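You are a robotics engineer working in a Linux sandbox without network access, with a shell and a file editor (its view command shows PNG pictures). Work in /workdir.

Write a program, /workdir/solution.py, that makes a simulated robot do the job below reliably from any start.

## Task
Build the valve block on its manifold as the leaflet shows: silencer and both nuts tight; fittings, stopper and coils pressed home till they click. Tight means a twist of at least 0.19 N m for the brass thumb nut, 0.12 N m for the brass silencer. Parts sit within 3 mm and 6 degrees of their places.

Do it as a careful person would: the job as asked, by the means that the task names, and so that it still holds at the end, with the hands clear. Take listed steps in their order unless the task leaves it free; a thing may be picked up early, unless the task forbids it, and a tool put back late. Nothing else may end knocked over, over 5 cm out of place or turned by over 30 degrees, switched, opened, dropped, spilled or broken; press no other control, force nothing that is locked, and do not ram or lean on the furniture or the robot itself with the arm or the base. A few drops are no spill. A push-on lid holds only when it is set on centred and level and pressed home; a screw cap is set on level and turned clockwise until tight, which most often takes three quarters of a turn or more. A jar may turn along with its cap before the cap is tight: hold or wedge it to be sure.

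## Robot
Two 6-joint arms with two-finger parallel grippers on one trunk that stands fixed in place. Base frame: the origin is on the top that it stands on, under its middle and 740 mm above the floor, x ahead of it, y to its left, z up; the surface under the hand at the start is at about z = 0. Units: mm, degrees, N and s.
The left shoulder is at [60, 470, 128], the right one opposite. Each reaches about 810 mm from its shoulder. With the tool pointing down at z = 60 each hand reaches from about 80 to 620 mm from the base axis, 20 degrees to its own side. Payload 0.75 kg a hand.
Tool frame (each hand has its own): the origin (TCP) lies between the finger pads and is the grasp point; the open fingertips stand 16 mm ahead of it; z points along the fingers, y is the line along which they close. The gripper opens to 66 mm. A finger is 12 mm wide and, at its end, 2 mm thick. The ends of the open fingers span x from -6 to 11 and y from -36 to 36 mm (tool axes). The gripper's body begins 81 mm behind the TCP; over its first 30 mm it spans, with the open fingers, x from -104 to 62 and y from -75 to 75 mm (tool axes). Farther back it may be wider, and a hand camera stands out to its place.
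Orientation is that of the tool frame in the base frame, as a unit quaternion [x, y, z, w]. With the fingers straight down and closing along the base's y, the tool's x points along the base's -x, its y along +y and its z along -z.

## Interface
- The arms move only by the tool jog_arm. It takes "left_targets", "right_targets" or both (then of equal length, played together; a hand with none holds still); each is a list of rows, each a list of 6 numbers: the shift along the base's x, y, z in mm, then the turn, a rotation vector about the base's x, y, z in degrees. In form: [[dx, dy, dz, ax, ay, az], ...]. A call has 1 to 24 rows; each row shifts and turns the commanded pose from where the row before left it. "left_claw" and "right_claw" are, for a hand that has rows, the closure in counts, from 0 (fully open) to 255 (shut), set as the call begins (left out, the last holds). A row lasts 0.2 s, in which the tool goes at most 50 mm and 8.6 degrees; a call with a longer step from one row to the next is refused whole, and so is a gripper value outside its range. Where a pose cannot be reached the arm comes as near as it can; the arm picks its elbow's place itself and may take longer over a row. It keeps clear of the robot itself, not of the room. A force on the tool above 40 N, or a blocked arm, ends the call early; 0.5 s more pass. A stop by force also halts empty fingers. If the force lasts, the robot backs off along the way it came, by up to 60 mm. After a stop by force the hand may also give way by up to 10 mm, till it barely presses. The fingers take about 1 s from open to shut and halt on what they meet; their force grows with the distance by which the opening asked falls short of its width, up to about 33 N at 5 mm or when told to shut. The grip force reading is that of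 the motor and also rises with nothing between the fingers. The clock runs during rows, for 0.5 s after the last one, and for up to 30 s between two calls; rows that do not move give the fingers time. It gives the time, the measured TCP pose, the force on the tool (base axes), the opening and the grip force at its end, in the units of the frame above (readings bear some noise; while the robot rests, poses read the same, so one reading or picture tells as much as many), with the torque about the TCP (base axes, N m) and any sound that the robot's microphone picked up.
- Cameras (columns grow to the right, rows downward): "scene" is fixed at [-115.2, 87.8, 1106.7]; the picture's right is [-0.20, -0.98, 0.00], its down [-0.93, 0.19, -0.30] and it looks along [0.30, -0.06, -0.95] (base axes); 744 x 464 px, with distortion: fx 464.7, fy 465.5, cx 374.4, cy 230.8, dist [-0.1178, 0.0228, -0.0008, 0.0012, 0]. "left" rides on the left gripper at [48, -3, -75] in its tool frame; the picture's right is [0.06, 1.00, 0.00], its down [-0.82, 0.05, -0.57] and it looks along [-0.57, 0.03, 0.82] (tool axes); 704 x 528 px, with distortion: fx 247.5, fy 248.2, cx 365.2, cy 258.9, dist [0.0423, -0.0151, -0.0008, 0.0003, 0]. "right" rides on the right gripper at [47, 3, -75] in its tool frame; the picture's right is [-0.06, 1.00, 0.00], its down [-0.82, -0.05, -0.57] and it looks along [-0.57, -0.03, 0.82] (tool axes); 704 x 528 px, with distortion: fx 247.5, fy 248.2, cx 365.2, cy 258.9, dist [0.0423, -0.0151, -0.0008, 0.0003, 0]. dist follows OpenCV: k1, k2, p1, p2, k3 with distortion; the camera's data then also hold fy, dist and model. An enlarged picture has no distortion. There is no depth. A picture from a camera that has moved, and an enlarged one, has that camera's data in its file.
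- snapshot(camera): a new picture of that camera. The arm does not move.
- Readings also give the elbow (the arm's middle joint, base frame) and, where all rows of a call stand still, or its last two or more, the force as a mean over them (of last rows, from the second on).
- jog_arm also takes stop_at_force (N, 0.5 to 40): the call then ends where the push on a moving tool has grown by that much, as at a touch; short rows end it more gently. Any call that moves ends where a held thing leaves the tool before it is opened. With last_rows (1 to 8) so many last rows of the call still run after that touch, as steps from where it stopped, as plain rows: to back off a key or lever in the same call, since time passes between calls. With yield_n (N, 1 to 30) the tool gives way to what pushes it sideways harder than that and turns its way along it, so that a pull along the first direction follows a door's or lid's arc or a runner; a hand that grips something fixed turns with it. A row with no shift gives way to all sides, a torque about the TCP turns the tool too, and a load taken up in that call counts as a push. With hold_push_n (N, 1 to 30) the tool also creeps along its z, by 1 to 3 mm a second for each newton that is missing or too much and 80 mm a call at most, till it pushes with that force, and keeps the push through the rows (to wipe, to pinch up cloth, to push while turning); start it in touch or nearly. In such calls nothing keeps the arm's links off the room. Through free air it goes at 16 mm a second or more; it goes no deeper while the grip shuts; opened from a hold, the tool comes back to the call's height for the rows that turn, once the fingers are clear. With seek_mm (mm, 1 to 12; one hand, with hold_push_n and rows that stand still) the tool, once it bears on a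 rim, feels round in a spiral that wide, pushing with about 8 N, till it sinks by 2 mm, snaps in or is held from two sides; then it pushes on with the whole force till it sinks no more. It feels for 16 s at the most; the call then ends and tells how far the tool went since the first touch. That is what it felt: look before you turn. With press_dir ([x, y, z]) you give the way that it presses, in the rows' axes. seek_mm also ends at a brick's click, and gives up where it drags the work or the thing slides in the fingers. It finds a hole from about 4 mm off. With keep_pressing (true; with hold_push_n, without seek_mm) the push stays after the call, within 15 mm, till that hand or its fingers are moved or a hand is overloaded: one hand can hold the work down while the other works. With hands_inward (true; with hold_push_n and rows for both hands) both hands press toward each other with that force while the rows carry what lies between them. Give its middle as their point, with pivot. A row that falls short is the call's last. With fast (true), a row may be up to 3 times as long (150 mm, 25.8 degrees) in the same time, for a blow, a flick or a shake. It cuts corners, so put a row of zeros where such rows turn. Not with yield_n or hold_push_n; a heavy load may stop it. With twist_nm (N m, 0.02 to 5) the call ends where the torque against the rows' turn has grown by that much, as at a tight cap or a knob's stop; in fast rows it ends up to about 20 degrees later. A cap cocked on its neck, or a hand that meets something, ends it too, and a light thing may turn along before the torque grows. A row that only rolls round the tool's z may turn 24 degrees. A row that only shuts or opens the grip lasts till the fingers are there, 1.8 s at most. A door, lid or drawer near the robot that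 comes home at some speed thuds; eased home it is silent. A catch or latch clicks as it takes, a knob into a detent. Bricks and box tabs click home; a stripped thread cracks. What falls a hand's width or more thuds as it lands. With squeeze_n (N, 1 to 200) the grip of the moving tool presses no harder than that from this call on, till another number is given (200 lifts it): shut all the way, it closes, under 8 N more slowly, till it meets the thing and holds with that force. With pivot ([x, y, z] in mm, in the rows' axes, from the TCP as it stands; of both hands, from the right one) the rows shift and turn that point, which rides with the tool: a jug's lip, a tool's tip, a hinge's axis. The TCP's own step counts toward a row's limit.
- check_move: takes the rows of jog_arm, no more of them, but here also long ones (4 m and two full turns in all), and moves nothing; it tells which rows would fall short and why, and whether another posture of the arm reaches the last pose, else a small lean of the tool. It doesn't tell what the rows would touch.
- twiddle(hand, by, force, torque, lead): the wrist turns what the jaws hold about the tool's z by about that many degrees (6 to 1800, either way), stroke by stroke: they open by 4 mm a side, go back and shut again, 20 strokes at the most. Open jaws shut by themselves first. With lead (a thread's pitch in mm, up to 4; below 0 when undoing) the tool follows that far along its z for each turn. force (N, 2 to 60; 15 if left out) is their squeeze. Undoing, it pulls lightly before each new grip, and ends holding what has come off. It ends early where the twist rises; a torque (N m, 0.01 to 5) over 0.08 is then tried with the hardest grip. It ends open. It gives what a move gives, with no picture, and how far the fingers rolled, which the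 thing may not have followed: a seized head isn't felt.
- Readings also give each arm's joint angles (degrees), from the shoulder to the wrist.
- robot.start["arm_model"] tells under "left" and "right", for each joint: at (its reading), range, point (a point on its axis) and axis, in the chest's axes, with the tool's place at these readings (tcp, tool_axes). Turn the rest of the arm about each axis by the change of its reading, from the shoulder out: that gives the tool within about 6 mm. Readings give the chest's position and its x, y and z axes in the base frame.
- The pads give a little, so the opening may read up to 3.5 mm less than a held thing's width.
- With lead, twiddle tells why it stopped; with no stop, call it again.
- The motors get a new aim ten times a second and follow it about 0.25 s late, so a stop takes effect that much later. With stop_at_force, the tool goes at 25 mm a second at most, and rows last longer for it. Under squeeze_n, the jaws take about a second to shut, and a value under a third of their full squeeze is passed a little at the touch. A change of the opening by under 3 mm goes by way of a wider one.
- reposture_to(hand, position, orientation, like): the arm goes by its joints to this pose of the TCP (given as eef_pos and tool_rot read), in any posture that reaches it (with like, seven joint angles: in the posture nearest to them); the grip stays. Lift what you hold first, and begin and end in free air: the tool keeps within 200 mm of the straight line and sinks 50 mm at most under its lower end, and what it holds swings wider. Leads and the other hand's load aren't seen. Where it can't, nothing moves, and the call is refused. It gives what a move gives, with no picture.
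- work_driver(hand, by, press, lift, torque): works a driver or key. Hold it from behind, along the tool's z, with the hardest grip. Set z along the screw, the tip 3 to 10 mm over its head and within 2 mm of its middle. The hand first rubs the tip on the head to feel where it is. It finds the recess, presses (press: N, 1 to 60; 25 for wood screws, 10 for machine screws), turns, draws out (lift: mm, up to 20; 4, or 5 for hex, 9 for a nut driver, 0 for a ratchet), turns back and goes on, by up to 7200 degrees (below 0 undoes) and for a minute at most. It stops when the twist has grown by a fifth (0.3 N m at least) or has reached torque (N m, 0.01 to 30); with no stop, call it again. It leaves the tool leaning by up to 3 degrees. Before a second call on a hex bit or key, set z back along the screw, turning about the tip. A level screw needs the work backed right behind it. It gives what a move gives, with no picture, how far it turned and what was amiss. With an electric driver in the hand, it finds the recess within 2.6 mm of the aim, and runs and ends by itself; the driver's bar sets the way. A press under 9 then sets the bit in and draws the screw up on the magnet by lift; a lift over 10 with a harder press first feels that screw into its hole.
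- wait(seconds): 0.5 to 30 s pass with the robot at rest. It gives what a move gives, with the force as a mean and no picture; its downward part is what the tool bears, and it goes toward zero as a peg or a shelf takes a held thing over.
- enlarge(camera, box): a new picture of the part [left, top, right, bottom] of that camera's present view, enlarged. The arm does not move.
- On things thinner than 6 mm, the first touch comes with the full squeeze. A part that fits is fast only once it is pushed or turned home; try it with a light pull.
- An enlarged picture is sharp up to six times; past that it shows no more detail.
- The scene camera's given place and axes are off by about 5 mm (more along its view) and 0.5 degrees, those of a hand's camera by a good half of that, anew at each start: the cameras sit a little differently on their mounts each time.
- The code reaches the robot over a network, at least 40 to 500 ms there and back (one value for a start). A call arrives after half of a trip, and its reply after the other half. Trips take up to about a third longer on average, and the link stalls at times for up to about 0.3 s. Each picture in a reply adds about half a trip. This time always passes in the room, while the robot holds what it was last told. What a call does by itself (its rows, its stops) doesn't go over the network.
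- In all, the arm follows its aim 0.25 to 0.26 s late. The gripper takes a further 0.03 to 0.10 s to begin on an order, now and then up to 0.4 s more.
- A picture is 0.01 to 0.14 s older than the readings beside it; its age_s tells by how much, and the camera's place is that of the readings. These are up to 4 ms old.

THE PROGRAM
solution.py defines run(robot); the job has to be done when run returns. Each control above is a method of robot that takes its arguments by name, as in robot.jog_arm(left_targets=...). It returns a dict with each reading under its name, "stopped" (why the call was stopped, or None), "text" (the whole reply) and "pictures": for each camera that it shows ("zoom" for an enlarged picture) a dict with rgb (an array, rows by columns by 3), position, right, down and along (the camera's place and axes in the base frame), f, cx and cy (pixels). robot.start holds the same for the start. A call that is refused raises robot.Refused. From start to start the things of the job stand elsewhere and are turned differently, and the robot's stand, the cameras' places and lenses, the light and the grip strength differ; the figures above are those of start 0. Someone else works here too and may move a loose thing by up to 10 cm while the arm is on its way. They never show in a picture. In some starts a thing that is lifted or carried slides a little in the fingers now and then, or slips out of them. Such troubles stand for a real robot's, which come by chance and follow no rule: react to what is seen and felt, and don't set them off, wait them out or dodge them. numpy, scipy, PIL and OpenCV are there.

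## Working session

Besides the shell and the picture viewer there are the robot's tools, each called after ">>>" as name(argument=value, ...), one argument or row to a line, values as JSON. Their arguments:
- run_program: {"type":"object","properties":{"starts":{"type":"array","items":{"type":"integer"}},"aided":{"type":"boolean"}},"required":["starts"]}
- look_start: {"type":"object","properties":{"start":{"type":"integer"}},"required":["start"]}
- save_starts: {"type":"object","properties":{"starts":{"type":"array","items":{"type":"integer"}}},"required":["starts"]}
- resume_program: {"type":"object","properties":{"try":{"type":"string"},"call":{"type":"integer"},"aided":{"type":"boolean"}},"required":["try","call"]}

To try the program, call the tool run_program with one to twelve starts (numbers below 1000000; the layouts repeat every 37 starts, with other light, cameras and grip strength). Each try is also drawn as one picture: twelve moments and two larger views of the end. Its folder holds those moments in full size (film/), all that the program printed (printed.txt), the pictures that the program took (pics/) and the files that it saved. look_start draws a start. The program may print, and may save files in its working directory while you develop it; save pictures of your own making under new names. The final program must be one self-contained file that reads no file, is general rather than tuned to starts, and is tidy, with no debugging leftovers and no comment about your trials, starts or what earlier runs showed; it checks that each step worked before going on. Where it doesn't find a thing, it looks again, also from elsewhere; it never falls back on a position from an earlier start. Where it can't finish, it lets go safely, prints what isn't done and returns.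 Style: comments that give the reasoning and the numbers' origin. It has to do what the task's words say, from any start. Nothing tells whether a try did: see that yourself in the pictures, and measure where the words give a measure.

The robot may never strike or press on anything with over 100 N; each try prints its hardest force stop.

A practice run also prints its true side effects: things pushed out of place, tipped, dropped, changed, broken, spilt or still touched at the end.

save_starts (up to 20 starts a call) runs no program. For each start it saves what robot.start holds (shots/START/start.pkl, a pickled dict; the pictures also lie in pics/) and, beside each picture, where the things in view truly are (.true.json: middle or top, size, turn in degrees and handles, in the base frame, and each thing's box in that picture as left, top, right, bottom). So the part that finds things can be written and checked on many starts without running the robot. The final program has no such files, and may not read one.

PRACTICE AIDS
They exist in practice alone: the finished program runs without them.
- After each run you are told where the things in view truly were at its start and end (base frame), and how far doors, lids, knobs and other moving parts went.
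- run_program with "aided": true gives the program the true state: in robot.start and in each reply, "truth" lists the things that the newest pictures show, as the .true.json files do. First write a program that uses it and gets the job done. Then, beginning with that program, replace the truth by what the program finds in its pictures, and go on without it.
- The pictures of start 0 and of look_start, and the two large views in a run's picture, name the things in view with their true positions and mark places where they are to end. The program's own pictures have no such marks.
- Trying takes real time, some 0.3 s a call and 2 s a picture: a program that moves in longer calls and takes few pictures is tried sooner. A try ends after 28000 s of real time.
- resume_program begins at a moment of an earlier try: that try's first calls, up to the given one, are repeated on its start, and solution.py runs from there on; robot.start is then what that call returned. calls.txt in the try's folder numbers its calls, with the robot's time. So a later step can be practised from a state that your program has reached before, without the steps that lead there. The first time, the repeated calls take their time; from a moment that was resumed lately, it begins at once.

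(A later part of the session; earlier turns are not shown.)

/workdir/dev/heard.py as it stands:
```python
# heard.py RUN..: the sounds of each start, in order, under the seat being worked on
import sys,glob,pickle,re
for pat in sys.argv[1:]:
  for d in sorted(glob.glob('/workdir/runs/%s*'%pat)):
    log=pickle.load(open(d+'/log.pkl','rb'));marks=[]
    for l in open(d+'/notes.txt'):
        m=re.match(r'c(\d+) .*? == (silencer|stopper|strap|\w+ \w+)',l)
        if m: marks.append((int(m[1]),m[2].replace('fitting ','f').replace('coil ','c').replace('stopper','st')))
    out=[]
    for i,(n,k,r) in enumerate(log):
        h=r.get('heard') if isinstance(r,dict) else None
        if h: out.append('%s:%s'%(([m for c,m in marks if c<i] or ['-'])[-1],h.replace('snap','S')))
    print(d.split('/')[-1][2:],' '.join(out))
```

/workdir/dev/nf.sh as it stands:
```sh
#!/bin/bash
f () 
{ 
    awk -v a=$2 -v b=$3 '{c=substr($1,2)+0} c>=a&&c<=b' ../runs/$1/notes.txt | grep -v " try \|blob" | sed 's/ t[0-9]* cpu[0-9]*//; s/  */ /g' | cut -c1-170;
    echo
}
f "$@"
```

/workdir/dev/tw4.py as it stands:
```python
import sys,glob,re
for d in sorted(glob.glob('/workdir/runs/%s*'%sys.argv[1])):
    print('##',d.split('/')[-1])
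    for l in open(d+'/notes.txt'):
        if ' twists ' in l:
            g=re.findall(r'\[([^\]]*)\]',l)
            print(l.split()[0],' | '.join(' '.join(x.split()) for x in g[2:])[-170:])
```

>>> run_program(
  starts=[210,211,212,213,214,215,216,217,218,219,220,221],
)

```text
start 210: the program ran to its end; ended at 1796 s after 1062 calls; force stops 0; side effects: none; picture: runs/039_start210/film.png
truly, at the start (base frame, mm): orange seal plate middle [261.0, 264.0, 4.0], turned 70.0 degrees; orange seal plate middle [258.0, 20.0, 4.0], turned -117.0 degrees; orange seal plate middle [211.0, 97.0, 4.0], turned -175.0 degrees; orange seal plate middle [289.0, 101.0, 4.0], turned -86.0 degrees; blue valve middle [226.0, -110.0, 23.0], turned 92.0 degrees; green valve middle [118.0, 71.0, 23.0], turned -74.0 degrees; yellow valve middle [135.0, -63.0, 23.0], turned -67.0 degrees; clamping strap middle [415.0, 159.0, 5.0], turned 129.0 degrees; black coil middle [350.0, -322.0, 13.0], turned -53.0 degrees; black coil middle [475.0, -106.0, 13.0], turned 139.0 degrees; black coil middle [122.0, -258.0, 13.0], turned 178.0 degrees; brass thumb nut middle [233.0, -226.0, 9.0], turned -85.0 degrees; brass thumb nut middle [461.0, -25.0, 9.0], turned 101.0 degrees; blue air fitting middle [479.0, -223.0, 16.0], turned -68.0 degrees; blue air fitting middle [325.0, -506.0, 16.0], turned 93.0 degrees; blue air fitting middle [446.0, -440.0, 16.0], turned 170.0 degrees
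truly, at the end (base frame, mm): orange seal plate middle [362.0, -141.0, 30.0], turned -90.0 degrees; orange seal plate middle [362.0, -99.0, 30.0], turned -90.0 degrees; orange seal plate middle [361.0, -57.0, 30.0], turned -91.0 degrees; orange seal plate middle [361.0, -183.0, 30.0], turned 91.0 degrees; blue valve middle [362.0, -57.0, 57.0], turned -90.0 degrees; green valve middle [361.0, -99.0, 57.0], turned -91.0 degrees; yellow valve middle [361.0, -141.0, 57.0], turned -90.0 degrees; white blanking block middle [361.0, -183.0, 48.0], turned -90.0 degrees; clamping strap middle [348.0, -121.0, 67.0], turned 90.0 degrees; black coil middle [377.0, -99.0, 75.0], turned -103.0 degrees; black coil middle [377.0, -141.0, 75.0], turned 93.0 degrees; black coil middle [378.0, -57.0, 75.0], turned -93.0 degrees; brass thumb nut middle [349.0, -20.0, 81.0], turned -106.0 degrees; brass thumb nut middle [349.0, -220.0, 81.0], turned 70.0 degrees; blue air fitting middle [313.0, -99.0, 32.0], turned -67.0 degrees; blue air fitting middle [313.0, -141.0, 32.0], turned 156.0 degrees
The valve block is built.

start 211: the program ran to its end; ended at 1519 s after 1038 calls; force stops 0; side effects: none; picture: runs/039_start211/film.png
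truly, at the start (base frame, mm): orange seal plate middle [411.0, 187.0, 4.0], turned 99.0 degrees; orange seal plate middle [435.0, 286.0, 4.0], turned 29.0 degrees; orange seal plate middle [100.0, 175.0, 4.0], turned 17.0 degrees; orange seal plate middle [160.0, 258.0, 4.0], turned -169.0 degrees; blue valve middle [269.0, 205.0, 23.0], turned 22.0 degrees; green valve middle [378.0, 358.0, 23.0], turned -85.0 degrees; yellow valve middle [247.0, 308.0, 23.0], turned 108.0 degrees; white blanking block middle [120.0, 73.0, 14.0], turned -65.0 degrees; clamping strap middle [474.0, 438.0, 5.0], turned -20.0 degrees; black coil middle [107.0, -188.0, 13.0], turned -155.0 degrees; black coil middle [318.0, -172.0, 13.0], turned -51.0 degrees; black coil middle [358.0, -82.0, 13.0], turned -139.0 degrees; brass thumb nut middle [378.0, -224.0, 9.0], turned 30.0 degrees; brass thumb nut middle [77.0, -325.0, 9.0], turned -62.0 degrees; blue air fitting middle [423.0, -163.0, 16.0], turned 27.0 degrees; blue air fitting middle [315.0, -124.0, 16.0], turned 63.0 degrees
truly, at the end (base frame, mm): orange seal plate middle [311.0, 9.0, 30.0], turned -90.0 degrees; orange seal plate middle [311.0, -33.0, 30.0], turned -90.0 degrees; orange seal plate middle [310.0, 93.0, 30.0], turned 90.0 degrees; orange seal plate middle [311.0, 52.0, 30.0], turned -90.0 degrees; blue valve middle [310.0, 93.0, 57.0], turned -90.0 degrees; green valve middle [311.0, 51.0, 57.0], turned -90.0 degrees; yellow valve middle [311.0, 9.0, 57.0], turned -90.0 degrees; white blanking block middle [311.0, -33.0, 48.0], turned -90.0 degrees; clamping strap middle [298.0, 31.0, 67.0], turned -90.0 degrees; black coil middle [327.0, 51.0, 75.0], turned 145.0 degrees; black coil middle [326.0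, 94.0, 75.0], turned 24.0 degrees; black coil middle [327.0, 9.0, 75.0], turned 72.0 degrees; brass thumb nut middle [299.0, 130.0, 81.0], turned 68.0 degrees; brass thumb nut middle [299.0, -70.0, 81.0], turned -126.0 degrees; blue air fitting middle [263.0, 93.0, 32.0], turned 52.0 degrees; blue air fitting middle [263.0, 9.0, 32.0], turned 56.0 degrees
The valve block is built.

start 212: the program ran to its end; ended at 1645 s after 1131 calls; force stops 0; side effects: none; picture: runs/039_start212/film.png
truly, at the start (base frame, mm): orange seal plate middle [398.0, 219.0, 4.0], turned -12.0 degrees; orange seal plate middle [232.0, 170.0, 4.0], turned 118.0 degrees; orange seal plate middle [245.0, 370.0, 4.0], turned -82.0 degrees; orange seal plate middle [111.0, 36.0, 4.0], turned -90.0 degrees; blue valve middle [83.0, 326.0, 23.0], turned 53.0 degrees; green valve middle [223.0, -87.0, 23.0], turned 80.0 degrees; yellow valve middle [373.0, 340.0, 23.0], turned 94.0 degrees; white blanking block middle [457.0, -28.0, 14.0], turned -5.0 degrees; clamping strap middle [521.0, 390.0, 5.0], turned 57.0 degrees; black coil middle [119.0, -147.0, 13.0], turned 12.0 degrees; black coil middle [111.0, -295.0, 13.0], turned 49.0 degrees; black coil middle [505.0, -322.0, 13.0], turned -164.0 degrees; brass thumb nut middle [359.0, -193.0, 9.0], turned 69.0 degrees; brass thumb nut middle [452.0, -158.0, 9.0], turned -114.0 degrees; blue air fitting middle [341.0, -397.0, 16.0], turned -97.0 degrees; blue air fitting middle [450.0, 31.0, 16.0], turned -106.0 degrees
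truly, at the end (base frame, mm): orange seal plate middle [361.0, 1.0, 30.0], turned 90.0 degrees; orange seal plate middle [361.0, -83.0, 30.0], turned 91.0 degrees; orange seal plate middle [361.0, 43.0, 30.0], turned -90.0 degrees; blue valve middle [361.0, 43.0, 57.0], turned -90.0 degrees; green valve middle [361.0, 1.0, 57.0], turned -90.0 degrees; yellow valve middle [361.0, -41.0, 57.0], turned -90.0 degrees; white blanking block middle [361.0, -83.0, 48.0], turned 90.0 degrees; clamping strap middle [348.0, -19.0, 67.0], turned -90.0 degrees; black coil middle [377.0, 43.0, 75.0], turned -66.0 degrees; black coil middle [377.0, 1.0, 75.0], turned -27.0 degrees; black coil middle [377.0, -41.0, 75.0], turned -136.0 degrees; brass thumb nut middle [349.0, 80.0, 81.0], turned 82.0 degrees; brass thumb nut middle [349.0, -120.0, 81.0], turned -146.0 degrees; blue air fitting middle [313.0, 43.0, 32.0], turned -37.0 degrees; blue air fitting middle [313.0, -41.0, 32.0], turned -135.0 degrees; blue air fitting middle [313.0, 1.0, 32.0], turned 96.0 degrees
The valve block is built.

start 213: the program ran to its end; ended at 1723 s after 1054 calls; force stops 0; side effects: none; picture: runs/039_start213/film.png
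truly, at the start (base frame, mm): orange seal plate middle [504.0, 299.0, 4.0], turned 169.0 degrees; orange seal plate middle [137.0, 54.0, 4.0], turned 49.0 degrees; orange seal plate middle [332.0, 202.0, 4.0], turned 155.0 degrees; orange seal plate middle [73.0, 280.0, 4.0], turned -22.0 degrees; blue valve middle [239.0, 249.0, 23.0], turned -102.0 degrees; green valve middle [279.0, 332.0, 23.0], turned 81.0 degrees; yellow valve middle [116.0, 144.0, 23.0], turned -21.0 degrees; white blanking block middle [433.0, -32.0, 14.0], turned 106.0 degrees; clamping strap middle [417.0, 288.0, 5.0], turned -90.0 degrees; black coil middle [141.0, -264.0, 13.0], turned 9.0 degrees; black coil middle [402.0, -114.0, 13.0], turned 91.0 degrees; black coil middle [342.0, -267.0, 13.0], turned -174.0 degrees; brass thumb nut middle [419.0, 93.0, 9.0], turned 16.0 degrees; brass thumb nut middle [295.0, -351.0, 9.0], turned -119.0 degrees; blue air fitting middle [290.0, -417.0, 16.0], turned -169.0 degrees; blue air fitting middle [386.0, -160.0, 16.0], turned -46.0 degrees
truly, at the end (base frame, mm): orange seal plate middle [311.0, -33.0, 30.0], turned 90.0 degrees; orange seal plate middle [311.0, 51.0, 30.0], turned 90.0 degrees; orange seal plate middle [311.0, 9.0, 30.0], turned -90.0 degrees; orange seal plate middle [311.0, 93.0, 30.0], turned 90.0 degrees; blue valve middle [310.0, 93.0, 57.0], turned -90.0 degrees; green valve middle [311.0, 51.0, 57.0], turned -90.0 degrees; yellow valve middle [311.0, 9.0, 57.0], turned -90.0 degrees; white blanking block middle [311.0, -33.0, 48.0], turned 90.0 degrees; clamping strap middle [298.0, 31.0, 67.0], turned -90.0 degrees; black coil middle [327.0, 9.0, 75.0], turned -51.0 degrees; black coil middle [327.0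, 51.0, 75.0], turned 60.0 degrees; black coil middle [326.0, 94.0, 75.0], turned -65.0 degrees; brass thumb nut middle [299.0, 130.0, 81.0], turned -18.0 degrees; brass thumb nut middle [299.0, -70.0, 81.0], turned -121.0 degrees; blue air fitting middle [263.0, 51.0, 32.0], turned -108.0 degrees; blue air fitting middle [263.0, 93.0, 32.0], turned -16.0 degrees
The valve block is built.

start 214: the program ran to its end; ended at 1548 s after 1038 calls; force stops 0; side effects: none; picture: runs/039_start214/film.png
truly, at the start (base frame, mm): orange seal plate middle [241.0, 246.0, 4.0], turned 158.0 degrees; orange seal plate middle [108.0, 5.0, 4.0], turned 4.0 degrees; orange seal plate middle [353.0, 241.0, 4.0], turned -60.0 degrees; orange seal plate middle [198.0, -148.0, 4.0], turned 155.0 degrees; blue valve middle [77.0, 136.0, 23.0], turned -157.0 degrees; green valve middle [445.0, -78.0, 23.0], turned -121.0 degrees; yellow valve middle [201.0, -13.0, 23.0], turned 31.0 degrees; white blanking block middle [333.0, 166.0, 14.0], turned -59.0 degrees; clamping strap middle [464.0, 186.0, 5.0], turned -112.0 degrees; black coil middle [515.0, -137.0, 13.0], turned -91.0 degrees; black coil middle [362.0, -549.0, 13.0], turned 0.0 degrees; black coil middle [534.0, -427.0, 13.0], turned -10.0 degrees; brass thumb nut middle [458.0, -141.0, 9.0], turned -26.0 degrees; brass thumb nut middle [401.0, -277.0, 9.0], turned -19.0 degrees; blue air fitting middle [400.0, -491.0, 16.0], turned 157.0 degrees; blue air fitting middle [375.0, -388.0, 16.0], turned 97.0 degrees
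truly, at the end (base frame, mm): orange seal plate middle [361.0, -99.0, 30.0], turned 90.0 degrees; orange seal plate middle [361.0, -182.0, 30.0], turned 90.0 degrees; orange seal plate middle [361.0, -141.0, 30.0], turned 90.0 degrees; orange seal plate middle [361.0, -57.0, 30.0], turned 90.0 degrees; blue valve middle [361.0, -56.0, 57.0], turned -90.0 degrees; green valve middle [361.0, -99.0, 57.0], turned -90.0 degrees; yellow valve middle [361.0, -141.0, 57.0], turned -90.0 degrees; white blanking block middle [361.0, -183.0, 48.0], turned -90.0 degrees; clamping strap middle [348.0, -121.0, 67.0], turned -90.0 degrees; black coil middle [377.0, -141.0, 75.0], turned 132.0 degrees; black coil middle [377.0, -57.0, 75.0], turned 178.0 degrees; black coil middle [377.0, -99.0, 75.0], turned -11.0 degrees; brass thumb nut middle [349.0, -220.0, 81.0], turned -56.0 degrees; brass thumb nut middle [349.0, -20.0, 81.0], turned -13.0 degrees; blue air fitting middle [313.0, -99.0, 32.0], turned -157.0 degrees; blue air fitting middle [313.0, -57.0, 32.0], turned 146.0 degrees
The valve block is built.

start 215: the program ran to its end; ended at 1700 s after 1043 calls; force stops 0; side effects: none; picture: runs/039_start215/film.png
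truly, at the start (base frame, mm): orange seal plate middle [137.0, 101.0, 4.0], turned -119.0 degrees; orange seal plate middle [355.0, -33.0, 4.0], turned -3.0 degrees; orange seal plate middle [262.0, 166.0, 4.0], turned -52.0 degrees; orange seal plate middle [96.0, 280.0, 4.0], turned -97.0 degrees; blue valve middle [188.0, 202.0, 23.0], turned 110.0 degrees; green valve middle [104.0, 160.0, 23.0], turned -73.0 degrees; yellow valve middle [-6.0, 122.0, 23.0], turned -17.0 degrees; white blanking block middle [529.0, 211.0, 14.0], turned -54.0 degrees; clamping strap middle [359.0, 243.0, 5.0], turned 101.0 degrees; black coil middle [184.0, -65.0, 13.0], turned 71.0 degrees; black coil middle [305.0, -189.0, 13.0], turned 175.0 degrees; black coil middle [68.0, -252.0, 13.0], turned 103.0 degrees; brass thumb nut middle [4.0, -253.0, 9.0], turned 106.0 degrees; brass thumb nut middle [76.0, -325.0, 9.0], turned 80.0 degrees; blue air fitting middle [408.0, -103.0, 16.0], turned -101.0 degrees; blue air fitting middle [277.0, -386.0, 16.0], turned -84.0 degrees
truly, at the end (base frame, mm): orange seal plate middle [261.0, 43.0, 30.0], turned -91.0 degrees; orange seal plate middle [261.0, 1.0, 30.0], turned -90.0 degrees; orange seal plate middle [261.0, -41.0, 30.0], turned 90.0 degrees; orange seal plate middle [261.0, -83.0, 30.0], turned -90.0 degrees; blue valve middle [261.0, 43.0, 57.0], turned -90.0 degrees; green valve middle [261.0, 1.0, 57.0], turned -91.0 degrees; yellow valve middle [261.0, -41.0, 57.0], turned -90.0 degrees; white blanking block middle [261.0, -83.0, 48.0], turned -90.0 degrees; clamping strap middle [249.0, -20.0, 67.0], turned 90.0 degrees; black coil middle [277.0, -41.0, 75.0], turned 72.0 degrees; black coil middle [277.0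, 1.0, 75.0], turned 84.0 degrees; black coil middle [277.0, 43.0, 75.0], turned 176.0 degrees; brass thumb nut middle [249.0, 80.0, 81.0], turned 46.0 degrees; brass thumb nut middle [249.0, -120.0, 81.0], turned 39.0 degrees; blue air fitting middle [213.0, -41.0, 32.0], turned -130.0 degrees; blue air fitting middle [213.0, 1.0, 32.0], turned -36.0 degrees
The valve block is built.

start 216: the program ran to its end; ended at 1596 s after 1178 calls; force stops 0; side effects: none; picture: runs/039_start216/film.png
truly, at the start (base frame, mm): orange seal plate middle [170.0, -284.0, 4.0], turned 5.0 degrees; orange seal plate middle [85.0, 97.0, 4.0], turned -165.0 degrees; orange seal plate middle [373.0, -8.0, 4.0], turned -154.0 degrees; orange seal plate middle [235.0, 269.0, 4.0], turned -90.0 degrees; blue valve middle [140.0, 277.0, 23.0], turned -168.0 degrees; green valve middle [138.0, 10.0, 23.0], turned 106.0 degrees; yellow valve middle [23.0, 242.0, 23.0], turned 11.0 degrees; white blanking block middle [254.0, 146.0, 14.0], turned -124.0 degrees; clamping strap middle [422.0, 240.0, 5.0], turned -154.0 degrees; black coil middle [385.0, -230.0, 13.0], turned -77.0 degrees; black coil middle [401.0, -171.0, 13.0], turned 147.0 degrees; black coil middle [298.0, -581.0, 13.0], turned -21.0 degrees; brass thumb nut middle [122.0, -163.0, 9.0], turned -122.0 degrees; brass thumb nut middle [22.0, -263.0, 9.0], turned 65.0 degrees; blue air fitting middle [359.0, -149.0, 16.0], turned 160.0 degrees; blue air fitting middle [298.0, -387.0, 8.0], turned 93.0 degrees
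truly, at the end (base frame, mm): orange seal plate middle [261.0, -57.0, 30.0], turned 91.0 degrees; orange seal plate middle [261.0, -141.0, 30.0], turned 90.0 degrees; orange seal plate middle [261.0, -99.0, 30.0], turned 90.0 degrees; orange seal plate middle [261.0, -183.0, 30.0], turned -89.0 degrees; blue valve middle [261.0, -57.0, 57.0], turned -90.0 degrees; green valve middle [261.0, -99.0, 57.0], turned -90.0 degrees; yellow valve middle [261.0, -141.0, 57.0], turned -90.0 degrees; white blanking block middle [261.0, -183.0, 48.0], turned -90.0 degrees; clamping strap middle [249.0, -120.0, 67.0], turned 90.0 degrees; black coil middle [277.0, -99.0, 75.0], turned -166.0 degrees; black coil middle [277.0, -141.0, 75.0], turned -6.0 degrees; black coil middle [277.0, -57.0, 75.0], turned 173.0 degrees; brass thumb nut middle [249.0, -20.0, 81.0], turned -168.0 degrees; brass thumb nut middle [249.0, -220.0, 81.0], turned -28.0 degrees; blue air fitting middle [213.0, -57.0, 32.0], turned -172.0 degrees; blue air fitting middle [213.0, -141.0, 32.0], turned 143.0 degrees
The valve block is built.

start 217: the program ran to its end; ended at 1820 s after 1056 calls; force stops 0; side effects: none; picture: runs/039_start217/film.png
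truly, at the start (base frame, mm): orange seal plate middle [454.0, 78.0, 4.0], turned 49.0 degrees; orange seal plate middle [410.0, 151.0, 4.0], turned 91.0 degrees; orange seal plate middle [391.0, 271.0, 4.0], turned 46.0 degrees; orange seal plate middle [339.0, 456.0, 4.0], turned -154.0 degrees; blue valve middle [172.0, -65.0, 23.0], turned 117.0 degrees; green valve middle [164.0, 173.0, 23.0], turned -55.0 degrees; yellow valve middle [188.0, 81.0, 23.0], turned 83.0 degrees; white blanking block middle [496.0, -58.0, 14.0], turned -25.0 degrees; clamping strap middle [497.0, 274.0, 5.0], turned -95.0 degrees; black coil middle [201.0, -416.0, 13.0], turned -44.0 degrees; black coil middle [456.0, -158.0, 13.0], turned 66.0 degrees; black coil middle [466.0, -256.0, 13.0], turned -77.0 degrees; brass thumb nut middle [438.0, -85.0, 9.0], turned -177.0 degrees; brass thumb nut middle [412.0, -194.0, 9.0], turned 85.0 degrees; blue air fitting middle [125.0, -118.0, 16.0], turned -49.0 degrees; blue air fitting middle [521.0, -388.0, 16.0], turned 152.0 degrees
truly, at the end (base frame, mm): orange seal plate middle [361.0, -41.0, 30.0], turned 89.0 degrees; orange seal plate middle [361.0, 1.0, 30.0], turned 89.0 degrees; orange seal plate middle [361.0, 43.0, 30.0], turned 90.0 degrees; orange seal plate middle [361.0, -83.0, 30.0], turned 90.0 degrees; blue valve middle [361.0, 43.0, 57.0], turned -90.0 degrees; green valve middle [361.0, 1.0, 57.0], turned -91.0 degrees; yellow valve middle [361.0, -41.0, 57.0], turned -90.0 degrees; white blanking block middle [361.0, -83.0, 48.0], turned 90.0 degrees; clamping strap middle [348.0, -19.0, 67.0], turned -90.0 degrees; black coil middle [377.0, -41.0, 75.0], turned -59.0 degrees; black coil middle [377.0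, 1.0, 75.0], turned 20.0 degrees; black coil middle [377.0, 43.0, 75.0], turned 27.0 degrees; brass thumb nut middle [349.0, -120.0, 81.0], turned 180.0 degrees; brass thumb nut middle [349.0, 80.0, 81.0], turned 38.0 degrees; blue air fitting middle [313.0, -41.0, 32.0], turned -65.0 degrees; blue air fitting middle [313.0, 1.0, 32.0], turned -148.0 degrees
The valve block is built.

start 218: the program ran to its end; ended at 1541 s after 892 calls; force stops 0; side effects: none; picture: runs/039_start218/film.png
truly, at the start (base frame, mm): orange seal plate middle [455.0, 41.0, 4.0], turned -169.0 degrees; orange seal plate middle [346.0, 231.0, 4.0], turned -2.0 degrees; orange seal plate middle [269.0, 286.0, 4.0], turned 37.0 degrees; orange seal plate middle [101.0, 284.0, 4.0], turned 166.0 degrees; blue valve middle [415.0, 174.0, 23.0], turned 14.0 degrees; green valve middle [209.0, 121.0, 23.0], turned 153.0 degrees; yellow valve middle [109.0, 55.0, 23.0], turned 60.0 degrees; white blanking block middle [98.0, 158.0, 14.0], turned -146.0 degrees; clamping strap middle [426.0, 341.0, 5.0], turned -17.0 degrees; black coil middle [467.0, -361.0, 13.0], turned -28.0 degrees; black coil middle [205.0, 37.0, 13.0], turned 135.0 degrees; black coil middle [427.0, -315.0, 13.0], turned 40.0 degrees; brass thumb nut middle [412.0, -54.0, 9.0], turned -143.0 degrees; brass thumb nut middle [457.0, -113.0, 9.0], turned -1.0 degrees; blue air fitting middle [372.0, -273.0, 16.0], turned 149.0 degrees; blue air fitting middle [288.0, -152.0, 16.0], turned 54.0 degrees
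truly, at the end (base frame, mm): orange seal plate middle [311.0, -33.0, 30.0], turned -90.0 degrees; orange seal plate middle [311.0, 9.0, 30.0], turned 90.0 degrees; orange seal plate middle [311.0, 93.0, 30.0], turned 90.0 degrees; orange seal plate middle [311.0, 51.0, 30.0], turned -90.0 degrees; blue valve middle [310.0, 94.0, 57.0], turned -90.0 degrees; green valve middle [311.0, 51.0, 57.0], turned -91.0 degrees; yellow valve middle [311.0, 9.0, 57.0], turned -90.0 degrees; white blanking block middle [311.0, -32.0, 48.0], turned -90.0 degrees; clamping strap middle [298.0, 31.0, 67.0], turned -90.0 degrees; black coil middle [327.0, 51.0, 75.0], turned -14.0 degrees; black coil middle [326.0, 94.0, 75.0], turned -165.0 degrees; black coil middle [327.0, 9.0, 75.0], turned 25.0 degrees; brass thumb nut middle [299.0, 130.0, 81.0], turned 166.0 degrees; brass thumb nut middle [299.0, -70.0, 81.0], turned -77.0 degrees; blue air fitting middle [263.0, 93.0, 32.0], turned -170.0 degrees; blue air fitting middle [263.0, 51.0, 32.0], turned 69.0 degrees
The valve block is built.

start 219: the program ran to its end; ended at 1665 s after 1050 calls; force stops 0; side effects: none; picture: runs/039_start219/film.png
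truly, at the start (base frame, mm): orange seal plate middle [132.0, 52.0, 4.0], turned -16.0 degrees; orange seal plate middle [436.0, 209.0, 4.0], turned 9.0 degrees; orange seal plate middle [203.0, 326.0, 4.0], turned 30.0 degrees; orange seal plate middle [475.0, 400.0, 4.0], turned 24.0 degrees; blue valve middle [523.0, 212.0, 23.0], turned -48.0 degrees; green valve middle [461.0, 91.0, 23.0], turned 164.0 degrees; yellow valve middle [210.0, 20.0, 23.0], turned 75.0 degrees; white blanking block middle [135.0, 321.0, 14.0], turned 147.0 degrees; clamping strap middle [247.0, 246.0, 5.0], turned -171.0 degrees; black coil middle [474.0, -432.0, 13.0], turned -83.0 degrees; black coil middle [414.0, -334.0, 13.0], turned 160.0 degrees; black coil middle [461.0, -118.0, 13.0], turned -60.0 degrees; brass thumb nut middle [398.0, -242.0, 9.0], turned 94.0 degrees; brass thumb nut middle [190.0, -243.0, 9.0], turned -75.0 degrees; blue air fitting middle [331.0, -427.0, 16.0], turned -177.0 degrees; blue air fitting middle [161.0, -288.0, 16.0], turned -81.0 degrees
truly, at the end (base frame, mm): orange seal plate middle [361.0, 1.0, 30.0], turned 90.0 degrees; orange seal plate middle [361.0, -41.0, 30.0], turned 89.0 degrees; orange seal plate middle [361.0, 43.0, 30.0], turned 91.0 degrees; orange seal plate middle [361.0, -83.0, 30.0], turned -91.0 degrees; blue valve middle [361.0, 43.0, 57.0], turned -90.0 degrees; green valve middle [361.0, 1.0, 57.0], turned -90.0 degrees; yellow valve middle [361.0, -41.0, 57.0], turned -90.0 degrees; white blanking block middle [361.0, -83.0, 48.0], turned -90.0 degrees; clamping strap middle [348.0, -19.0, 67.0], turned 90.0 degrees; black coil middle [377.0, 43.0, 75.0], turned 32.0 degrees; black coil middle [377.0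, 1.0, 75.0], turned 129.0 degrees; black coil middle [377.0, -41.0, 75.0], turned -106.0 degrees; brass thumb nut middle [349.0, 80.0, 81.0], turned 123.0 degrees; brass thumb nut middle [349.0, -120.0, 81.0], turned -104.0 degrees; blue air fitting middle [313.0, 1.0, 32.0], turned -126.0 degrees; blue air fitting middle [313.0, -41.0, 32.0], turned -67.0 degrees
The valve block is built.

start 220: the program ran to its end; ended at 1507 s after 1010 calls; force stops 0; side effects: none; picture: runs/039_start220/film.png
truly, at the start (base frame, mm): orange seal plate middle [385.0, 175.0, 4.0], turned 180.0 degrees; orange seal plate middle [234.0, 197.0, 4.0], turned 119.0 degrees; orange seal plate middle [118.0, 21.0, 4.0], turned 141.0 degrees; orange seal plate middle [215.0, -83.0, 4.0], turned 92.0 degrees; blue valve middle [315.0, 209.0, 23.0], turned -170.0 degrees; green valve middle [486.0, 52.0, 23.0], turned 170.0 degrees; yellow valve middle [379.0, 58.0, 23.0], turned 25.0 degrees; white blanking block middle [376.0, 352.0, 14.0], turned -167.0 degrees; clamping strap middle [440.0, 100.0, 5.0], turned -88.0 degrees; black coil middle [417.0, -148.0, 13.0], turned -60.0 degrees; black coil middle [88.0, -152.0, 13.0], turned -140.0 degrees; black coil middle [262.0, -232.0, 13.0], turned -9.0 degrees; brass thumb nut middle [472.0, -164.0, 9.0], turned -138.0 degrees; brass thumb nut middle [217.0, -172.0, 9.0], turned -157.0 degrees; blue air fitting middle [463.0, -235.0, 16.0], turned -39.0 degrees; blue air fitting middle [357.0, -288.0, 16.0], turned 41.0 degrees
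truly, at the end (base frame, mm): orange seal plate middle [361.0, -141.0, 30.0], turned 90.0 degrees; orange seal plate middle [361.0, -183.0, 30.0], turned -90.0 degrees; orange seal plate middle [361.0, -57.0, 30.0], turned 90.0 degrees; orange seal plate middle [361.0, -99.0, 30.0], turned 89.0 degrees; blue valve middle [361.0, -57.0, 57.0], turned -90.0 degrees; green valve middle [361.0, -99.0, 57.0], turned -90.0 degrees; yellow valve middle [361.0, -141.0, 57.0], turned -90.0 degrees; white blanking block middle [361.0, -183.0, 48.0], turned -90.0 degrees; clamping strap middle [348.0, -121.0, 67.0], turned -90.0 degrees; black coil middle [377.0, -141.0, 75.0], turned -60.0 degrees; black coil middle [377.0, -57.0, 75.0], turned -64.0 degrees; black coil middle [377.0, -99.0, 75.0], turned -39.0 degrees; brass thumb nut middle [349.0, -220.0, 81.0], turned -154.0 degrees; brass thumb nut middle [349.0, -20.0, 81.0], turned 169.0 degrees; blue air fitting middle [313.0, -99.0, 32.0], turned -22.0 degrees; blue air fitting middle [313.0, -57.0, 32.0], turned 94.0 degrees
The valve block is built.

start 221: the program ran to its end; ended at 1964 s after 1196 calls; force stops 0; side effects: none; picture: runs/039_start221/film.png
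truly, at the start (base frame, mm): orange seal plate middle [200.0, 45.0, 4.0], turned -71.0 degrees; orange seal plate middle [331.0, 112.0, 4.0], turned -75.0 degrees; orange seal plate middle [475.0, 204.0, 4.0], turned -177.0 degrees; orange seal plate middle [333.0, 263.0, 4.0], turned -88.0 degrees; blue valve middle [306.0, 192.0, 23.0], turned 58.0 degrees; green valve middle [222.0, 253.0, 23.0], turned -164.0 degrees; yellow valve middle [276.0, 360.0, 23.0], turned 1.0 degrees; white blanking block middle [130.0, 61.0, 14.0], turned 16.0 degrees; clamping strap middle [406.0, 90.0, 5.0], turned -83.0 degrees; black coil middle [119.0, -52.0, 13.0], turned 24.0 degrees; black coil middle [78.0, -176.0, 13.0], turned 145.0 degrees; black coil middle [244.0, -506.0, 13.0], turned -110.0 degrees; brass thumb nut middle [408.0, -261.0, 9.0], turned 156.0 degrees; brass thumb nut middle [373.0, -204.0, 9.0], turned 20.0 degrees; blue air fitting middle [232.0, -24.0, 16.0], turned -164.0 degrees; blue air fitting middle [236.0, -148.0, 16.0], turned 58.0 degrees
truly, at the end (base frame, mm): orange seal plate middle [311.0, -49.0, 30.0], turned -90.0 degrees; orange seal plate middle [311.0, -133.0, 30.0], turned 90.0 degrees; orange seal plate middle [311.0, -91.0, 30.0], turned 90.0 degrees; orange seal plate middle [311.0, -7.0, 30.0], turned -90.0 degrees; blue valve middle [311.0, -6.0, 57.0], turned -90.0 degrees; green valve middle [311.0, -49.0, 57.0], turned -90.0 degrees; yellow valve middle [311.0, -91.0, 57.0], turned -90.0 degrees; white blanking block middle [311.0, -133.0, 48.0], turned 90.0 degrees; clamping strap middle [299.0, -69.0, 67.0], turned -90.0 degrees; black coil middle [327.0, -49.0, 75.0], turned -51.0 degrees; black coil middle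 [327.0, -6.0, 75.0], turned -143.0 degrees; black coil middle [327.0, -91.0, 75.0], turned -96.0 degrees; brass thumb nut middle [299.0, 30.0, 81.0], turned 151.0 degrees; brass thumb nut middle [299.0, -170.0, 81.0], turned 47.0 degrees; blue air fitting middle [263.0, -49.0, 32.0], turned -98.0 degrees; blue air fitting middle [263.0, -91.0, 32.0], turned 127.0 degrees
The valve block is built.
```

```bash
cd /workdir; for n in 210 211 212 213 214 215 216 217 218 219 220 221; do echo "--- $n"; grep -h "TROUBLE\|Traceback" runs/039_start$n/notes.txt | sed 's/ cpu[0-9]*//' | cut -c1-110; done; cd dev; python3 tw4.py 039 2>&1 | cut -c1-200 | tail -40; python3 heard.py 039 | cut -c1-200 | tail -14
```

```text
--- 210
c99 t154 TROUBLE the silencer is gone from its place
c106 t166 TROUBLE the silencer does not lie as it seemed to
c408 t657 TROUBLE the seal slipped out of the fingers
--- 211
c441 t627 TROUBLE the seal is gone from its place
--- 212
c86 t126 TROUBLE the silencer is gone from its place
c100 t139 TROUBLE the silencer does not lie as it seemed to
c559 t759 TROUBLE the blue valve slipped out of the fingers
--- 213
--- 214
--- 215
c454 t734 TROUBLE the seal is gone from its place
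--- 216
--- 217
--- 218
--- 219
--- 220
--- 221
c512 t924 TROUBLE the green valve does not lie as it seemed to
## 039_start212
c271 0.24 0.29 4. | 0.26 0.31 3. | 0.27 0.32 2. | 0.01 0.29 0.31 0.32
c862 0.02 0.04 1. | 0.22 0.31 4. | 0.3 0.37 5. | 0.26 0.38 7. | 0.83 0.31 0.37 0.38
c998 0.04 0.05 1. | 0.23 0.34 6. | 0.24 0.3 5. | 0.21 0.33 7. | 0.87 0.34 0.3 0.33
## 039_start213
c276 0.2 0.26 4. | 0.19 0.26 4. | 0.21 0.27 5. | 0.19 0.26 0.26 0.27
c746 0.24 0.36 7. | 0.2 0.34 5. | 0.21 0.32 7. | 0.36 0.36 0.34 0.32
c908 0.05 0.07 1. | -0. 0.02 1. | 0.01 0.04 1. | 0.28 0.39 5. | 0.24 0.37 4. | 0.24 0.34 3. | 0.37 0.39 0.37 0.34
## 039_start214
c273 0.19 0.28 6. | 0.22 0.28 3. | 0.17 0.26 6. | -0.1 0.28 0.28 0.26
c836 0.19 0.26 6. | 0.19 0.31 5. | 0.25 0.34 5. | 0.52 0.26 0.31 0.34
c960 0.2 0.35 6. | 0.17 0.3 5. | 0.3 0.37 6. | 0.67 0.35 0.3 0.37
## 039_start215
c262 0.02 0.03 1. | 0.28 0.34 2. | 0.24 0.37 3. | 0.26 0.34 2. | -0.09 0.34 0.37 0.34
c805 0.2 0.31 7. | 0.25 0.37 7. | 0.3 0.39 7. | 0.73 0.31 0.37 0.39
c959 0.04 0.06 1. | 0.25 0.37 7. | 0.21 0.35 6. | 0.22 0.35 5. | 0.7 0.37 0.35 0.35
## 039_start216
c269 0.23 0.3 4. | 0.2 0.28 5. | 0.23 0.32 4. | -0.28 0.3 0.28 0.32
c949 0.17 0.27 6. | 0.23 0.28 7. | 0.21 0.32 5. | 0.23 0.31 5. | 0.94 0.27 0.28 0.32 0.31
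c1078 0.27 0.35 3. | 0.21 0.29 6. | 0.2 0.28 7. | 0.95 0.35 0.29 0.28
## 039_start217
c240 0.25 0.32 4. | 0.26 0.32 3. | 0.25 0.29 3. | -0.11 0.32 0.32 0.29
c747 0.03 0.04 1. | 0.29 0.33 3. | 0.22 0.35 6. | 0.21 0.34 5. | 0.43 0.33 0.35 0.34
c916 0.18 0.27 8. | 0.17 0.25 6. | 0.15 0.22 6. | 0.17 0.27 6. | 0.25 0.33 5. | 0.2 0.24 4. | 0.21 0.24 5. | 0.41 0.27 0.25 0.22 0.27 0.33 0.24 0.24
## 039_start218
c238 0.21 0.26 2. | 0.23 0.29 4. | 0.23 0.28 3. | 1.63 0.26 0.29 0.28
c681 0.26 0.36 5. | 0.26 0.36 6. | 0.24 0.36 6. | 0.97 0.36 0.36 0.36
c823 0.03 0.05 3. | 0.24 0.33 4. | 0.2 0.27 6. | 0.2 0.29 6. | 0.61 0.33 0.27 0.29
## 039_start219
c251 0.24 0.33 4. | 0.24 0.32 2. | 0.22 0.3 4. | -0.35 0.33 0.32 0.3
c794 0.2 0.35 6. | 0.21 0.35 4. | 0.19 0.3 7. | 0.86 0.35 0.35 0.3
c954 0.06 0.09 1. | 0.05 0.06 1. | 0.05 0.07 1. | 0.17 0.25 7. | 0.21 0.31 7. | 0.21 0.32 4. | 0.49 0.25 0.31 0.32
## 039_start220
c247 0.26 0.34 5. | 0.26 0.33 6. | 0.26 0.33 4. | 0.95 0.34 0.33 0.33
c804 0.2 0.35 6. | 0.18 0.26 6. | 0.19 0.26 6. | 0.29 0.35 7. | 0.99 0.35 0.26 0.26 0.35
c931 0.22 0.33 4. | 0.2 0.29 6. | 0.23 0.31 5. | 0.51 0.33 0.29 0.31
## 039_start221
c241 0.23 0.32 4. | 0.22 0.29 3. | 0.21 0.26 5. | 0.24 0.32 0.29 0.26
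c926 02 0.03 1. | 0.04 0.07 2. | 0.02 0.05 1. | 0.03 0.05 1. | 0.01 0.04 1. | 0.02 0.04 2. | 0.22 0.29 6. | 0.17 0.3 6. | 0.16 0.28 5. | 0.17 0.28 6. | 0.31 0.29 0.3 0.28 0.28
c1098 0.19 0.31 5. | 0.17 0.28 6. | 0.15 0.25 5. | 0.23 0.24 7. | 0.15 0.23 5. | 0.16 0.27 5. | 0.18 0.3 4. | 0.35 0.31 0.28 0.25 0.24 0.23 0.27 0.3
9_start210 f1:S f2:S f3:S st:S c1:S c2:S c3:S
9_start211 f1:S f2:S f3:S st:S c1:S c2:S c3:S
9_start212 f1:S f2:S f3:S st:S c1:S c2:S c3:S
9_start213 f1:S f2:S f3:S st:S c1:S c2:S c3:S
9_start214 f1:S f2:S f3:S st:S c1:S c2:S c3:S
9_start215 f1:S f2:S f3:S st:S c1:S c2:S c3:S
9_start216 f1:S f2:S f3:S st:S c1:S c2:S c3:S
9_start217 f1:S f2:S f3:S st:S c1:S c2:S c3:S
9_start218 f1:S f2:S f3:S st:S c1:S c2:S c3:S
9_start219 f1:S f2:S f3:S st:S c1:S c2:S c3:S
9_start220 f1:S f2:S f3:S st:S c1:S c2:S c3:S
9_start221 f1:S f2:S f3:S st:S c1:S c2:S c3:S
```

```bash
cd /workdir/dev; ./nf.sh 039_start210 92 125 | grep -v "try\|blob" | cut -c1-170; echo; ./nf.sh 039_start210 398 440 | grep -v "try\|blob" | cut -c1-170; echo; ./nf.sh 039_start212 80 110 | grep -v "try\|blob" | cut -c1-170; echo; grep "height silencer" ../runs/039_start2{18,20}/notes.txt | cut -c1-140
```

```text
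c94 == silencer silencer @(398.8 -411.3 0.3 h0 t0) right lean 0.00 w 23.60 cost 4.28 home
c99 TROUBLE the silencer is gone from its place
c102 == silencer silencer @(327.5 -345.6 14.4 h-43 t99) right lean 45.00 w 23.60 cost 86.35 home
c106 pinpoint silencer 0.73 0.94 @(328.8 -344.3 15.3 h-43 t102) [-0.11 1.81 0.13 0. 2.27 0.1 ]
c106 TROUBLE the silencer does not lie as it seemed to
c109 == silencer silencer @(328.8 -344.3 15.3 h-43 t102) right lean 50.00 w 23.60 cost 90.17 home
c112 pinpoint silencer 0.74 0.94 @(328.8 -344.3 15.2 h-43 t102) [ 0.05 0.04 -0.13 -0. -0.02 -0.03]
c115 gripped silencer [ 0.16 1.12 -0.03] 22.30 31.40
c119 in hand silencer 0.73 349 [ 0.1 -1.41 0.93 -0.15 -1.42 -0.65] 22.30
c119 sight 0.84 238 [ 1.46 1.13 0.59 -0.51 0.09 -0.48]
c122 centred [-0.14 0.5 13.02 1.73 -0.76 -0.64]


c401 sight 0.89 273 [ 0.37 0.45 -0.81 0.11 -0.56 -0.02]
c401 height stopper 0.78 118 0.00 [-0.36 -0.01 -0.64 -1.18 2.13 -0. ]
c401 == seal 1 seal @(222.1 93.6 -1.6 h96 t0) right lean 10.00 w 22 cost 14.19 home
c404 pinpoint seal 0.96 0.95 @(223.2 94.7 -1.8 h96 t0) [ 0.99 -1.12 -0.17 0. -0.09 -0.03]
c407 gripped seal [ 0.76 0.16 -1.26] 21.10 31.10
c408 TROUBLE the seal slipped out of the fingers
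c414 == seal 1 seal @(224.3 80.2 -0.9 h96 t0) right lean 10.00 w 22 cost 14.09 home
c417 pinpoint seal 0.99 0.94 @(224.9 80.6 -1.7 h96 t0) [ 0.35 -0.67 -0.78 -0.01 -0.13 0.02]
c420 gripped seal [ 1.83 -0.93 -0.84] 20.80 31.10
c423 in hand seal 0.89 362 [-1.47 -1.44 -0.54 -0.26 0.29 -1.81] 20.80
c423 sight 0.78 121 [ 0.52 0.16 -0.78 -0.28 -0.13 -0.05]
c425 centred [ 0.17 -0.17 17.52 0.3 0.52 -0.21]
c430 felt True [-0.81 1.16 10.62 -0.33 -0.27 0.44] tool [-0.83 -1.14 0.13] 3 [-0.4 -0.3 17.1] [ 0.2 0.1 16.8] [ 0.4 -1.4 0.3 -0.1 16.7] [-0.8 1.2 10.6]
c431 sunk [-0.92 1.33 2.3 0.08 0.03 0.03]
c432 in hand seal 0.85 316 [ 0.24 0.01 -0.54 0.17 -0.79 0.78] 20.90
c432 before release [ 0.27 0.39 2.98 0.16 0.73 -0.84]
c432 pressed True [ 0.27 0.39 2.98 0.16 0.73 -0.84] 
c437 sight 0.69 252 [ 0.72 0.48 -0.7 -0.27 -0.14 -0.09]
c437 height seal 1 0.92 308 0.04 [ 0.13 -0.13 0.56 0.08 -0.41 -0.93]
c437 == seal 2 seal @(269.8 16.8 -1.3 h154 t0) right lean 0.00 w 22 cost 3.16 home


c82 == silencer silencer @(144.2 -56.0 -0.6 h-0 t0) left lean 0.00 w 23.60 cost 4.15 home
c86 TROUBLE the silencer is gone from its place
c95 == silencer silencer @(109.9 -97.5 13.4 h51 t98) left lean 45.00 w 23.60 cost 81.82 home
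c100 pinpoint silencer 0.76 0.93 @(109.6 -97.1 15.1 h50 t101) [-0.07 0.06 0.79 -0. 2.64 -1.05]
c100 TROUBLE the silencer does not lie as it seemed to
c106 == silencer silencer @(109.6 -97.1 15.1 h50 t101) left lean 50.00 w 23.60 cost 87.35 home
c110 pinpoint silencer 0.79 0.94 @(109.5 -97.0 14.9 h50 t101) [ 0. 0.07 -0.22 0. 0.07 0. ]


../runs/039_start218/notes.txt:c107 t172 cpu22 height silencer 0.67 327 0.00 [-0.18  0.    4.62 -0.06  0.48 -0.  ]
../runs/039_start218/notes.txt:c109 t176 cpu22 height silencer 0.63 301 0.00 [-0.28  0.03  5.38  0.32  0.02  0.  ]
../runs/039_start218/notes.txt:c243 t393 cpu23 height silencer 0.58 346 0.00 [-0.18  0.13  1.21  0.04 -0.15  0.  ]
../runs/039_start220/notes.txt:c111 t147 cpu22 height silencer 0.66 319 0.00 [-0.02 -0.02  4.13 -0.1   0.68  0.  ]
../runs/039_start220/notes.txt:c114 t157 cpu22 height silencer 0.65 308 0.00 [-0.2   0.12  4.7   0.02  0.89  0.  ]
../runs/039_start220/notes.txt:c251 t342 cpu23 height silencer 0.67 362 0.00 [-0.21 -0.05  0.53 -0.03  0.97  0.  ]
```

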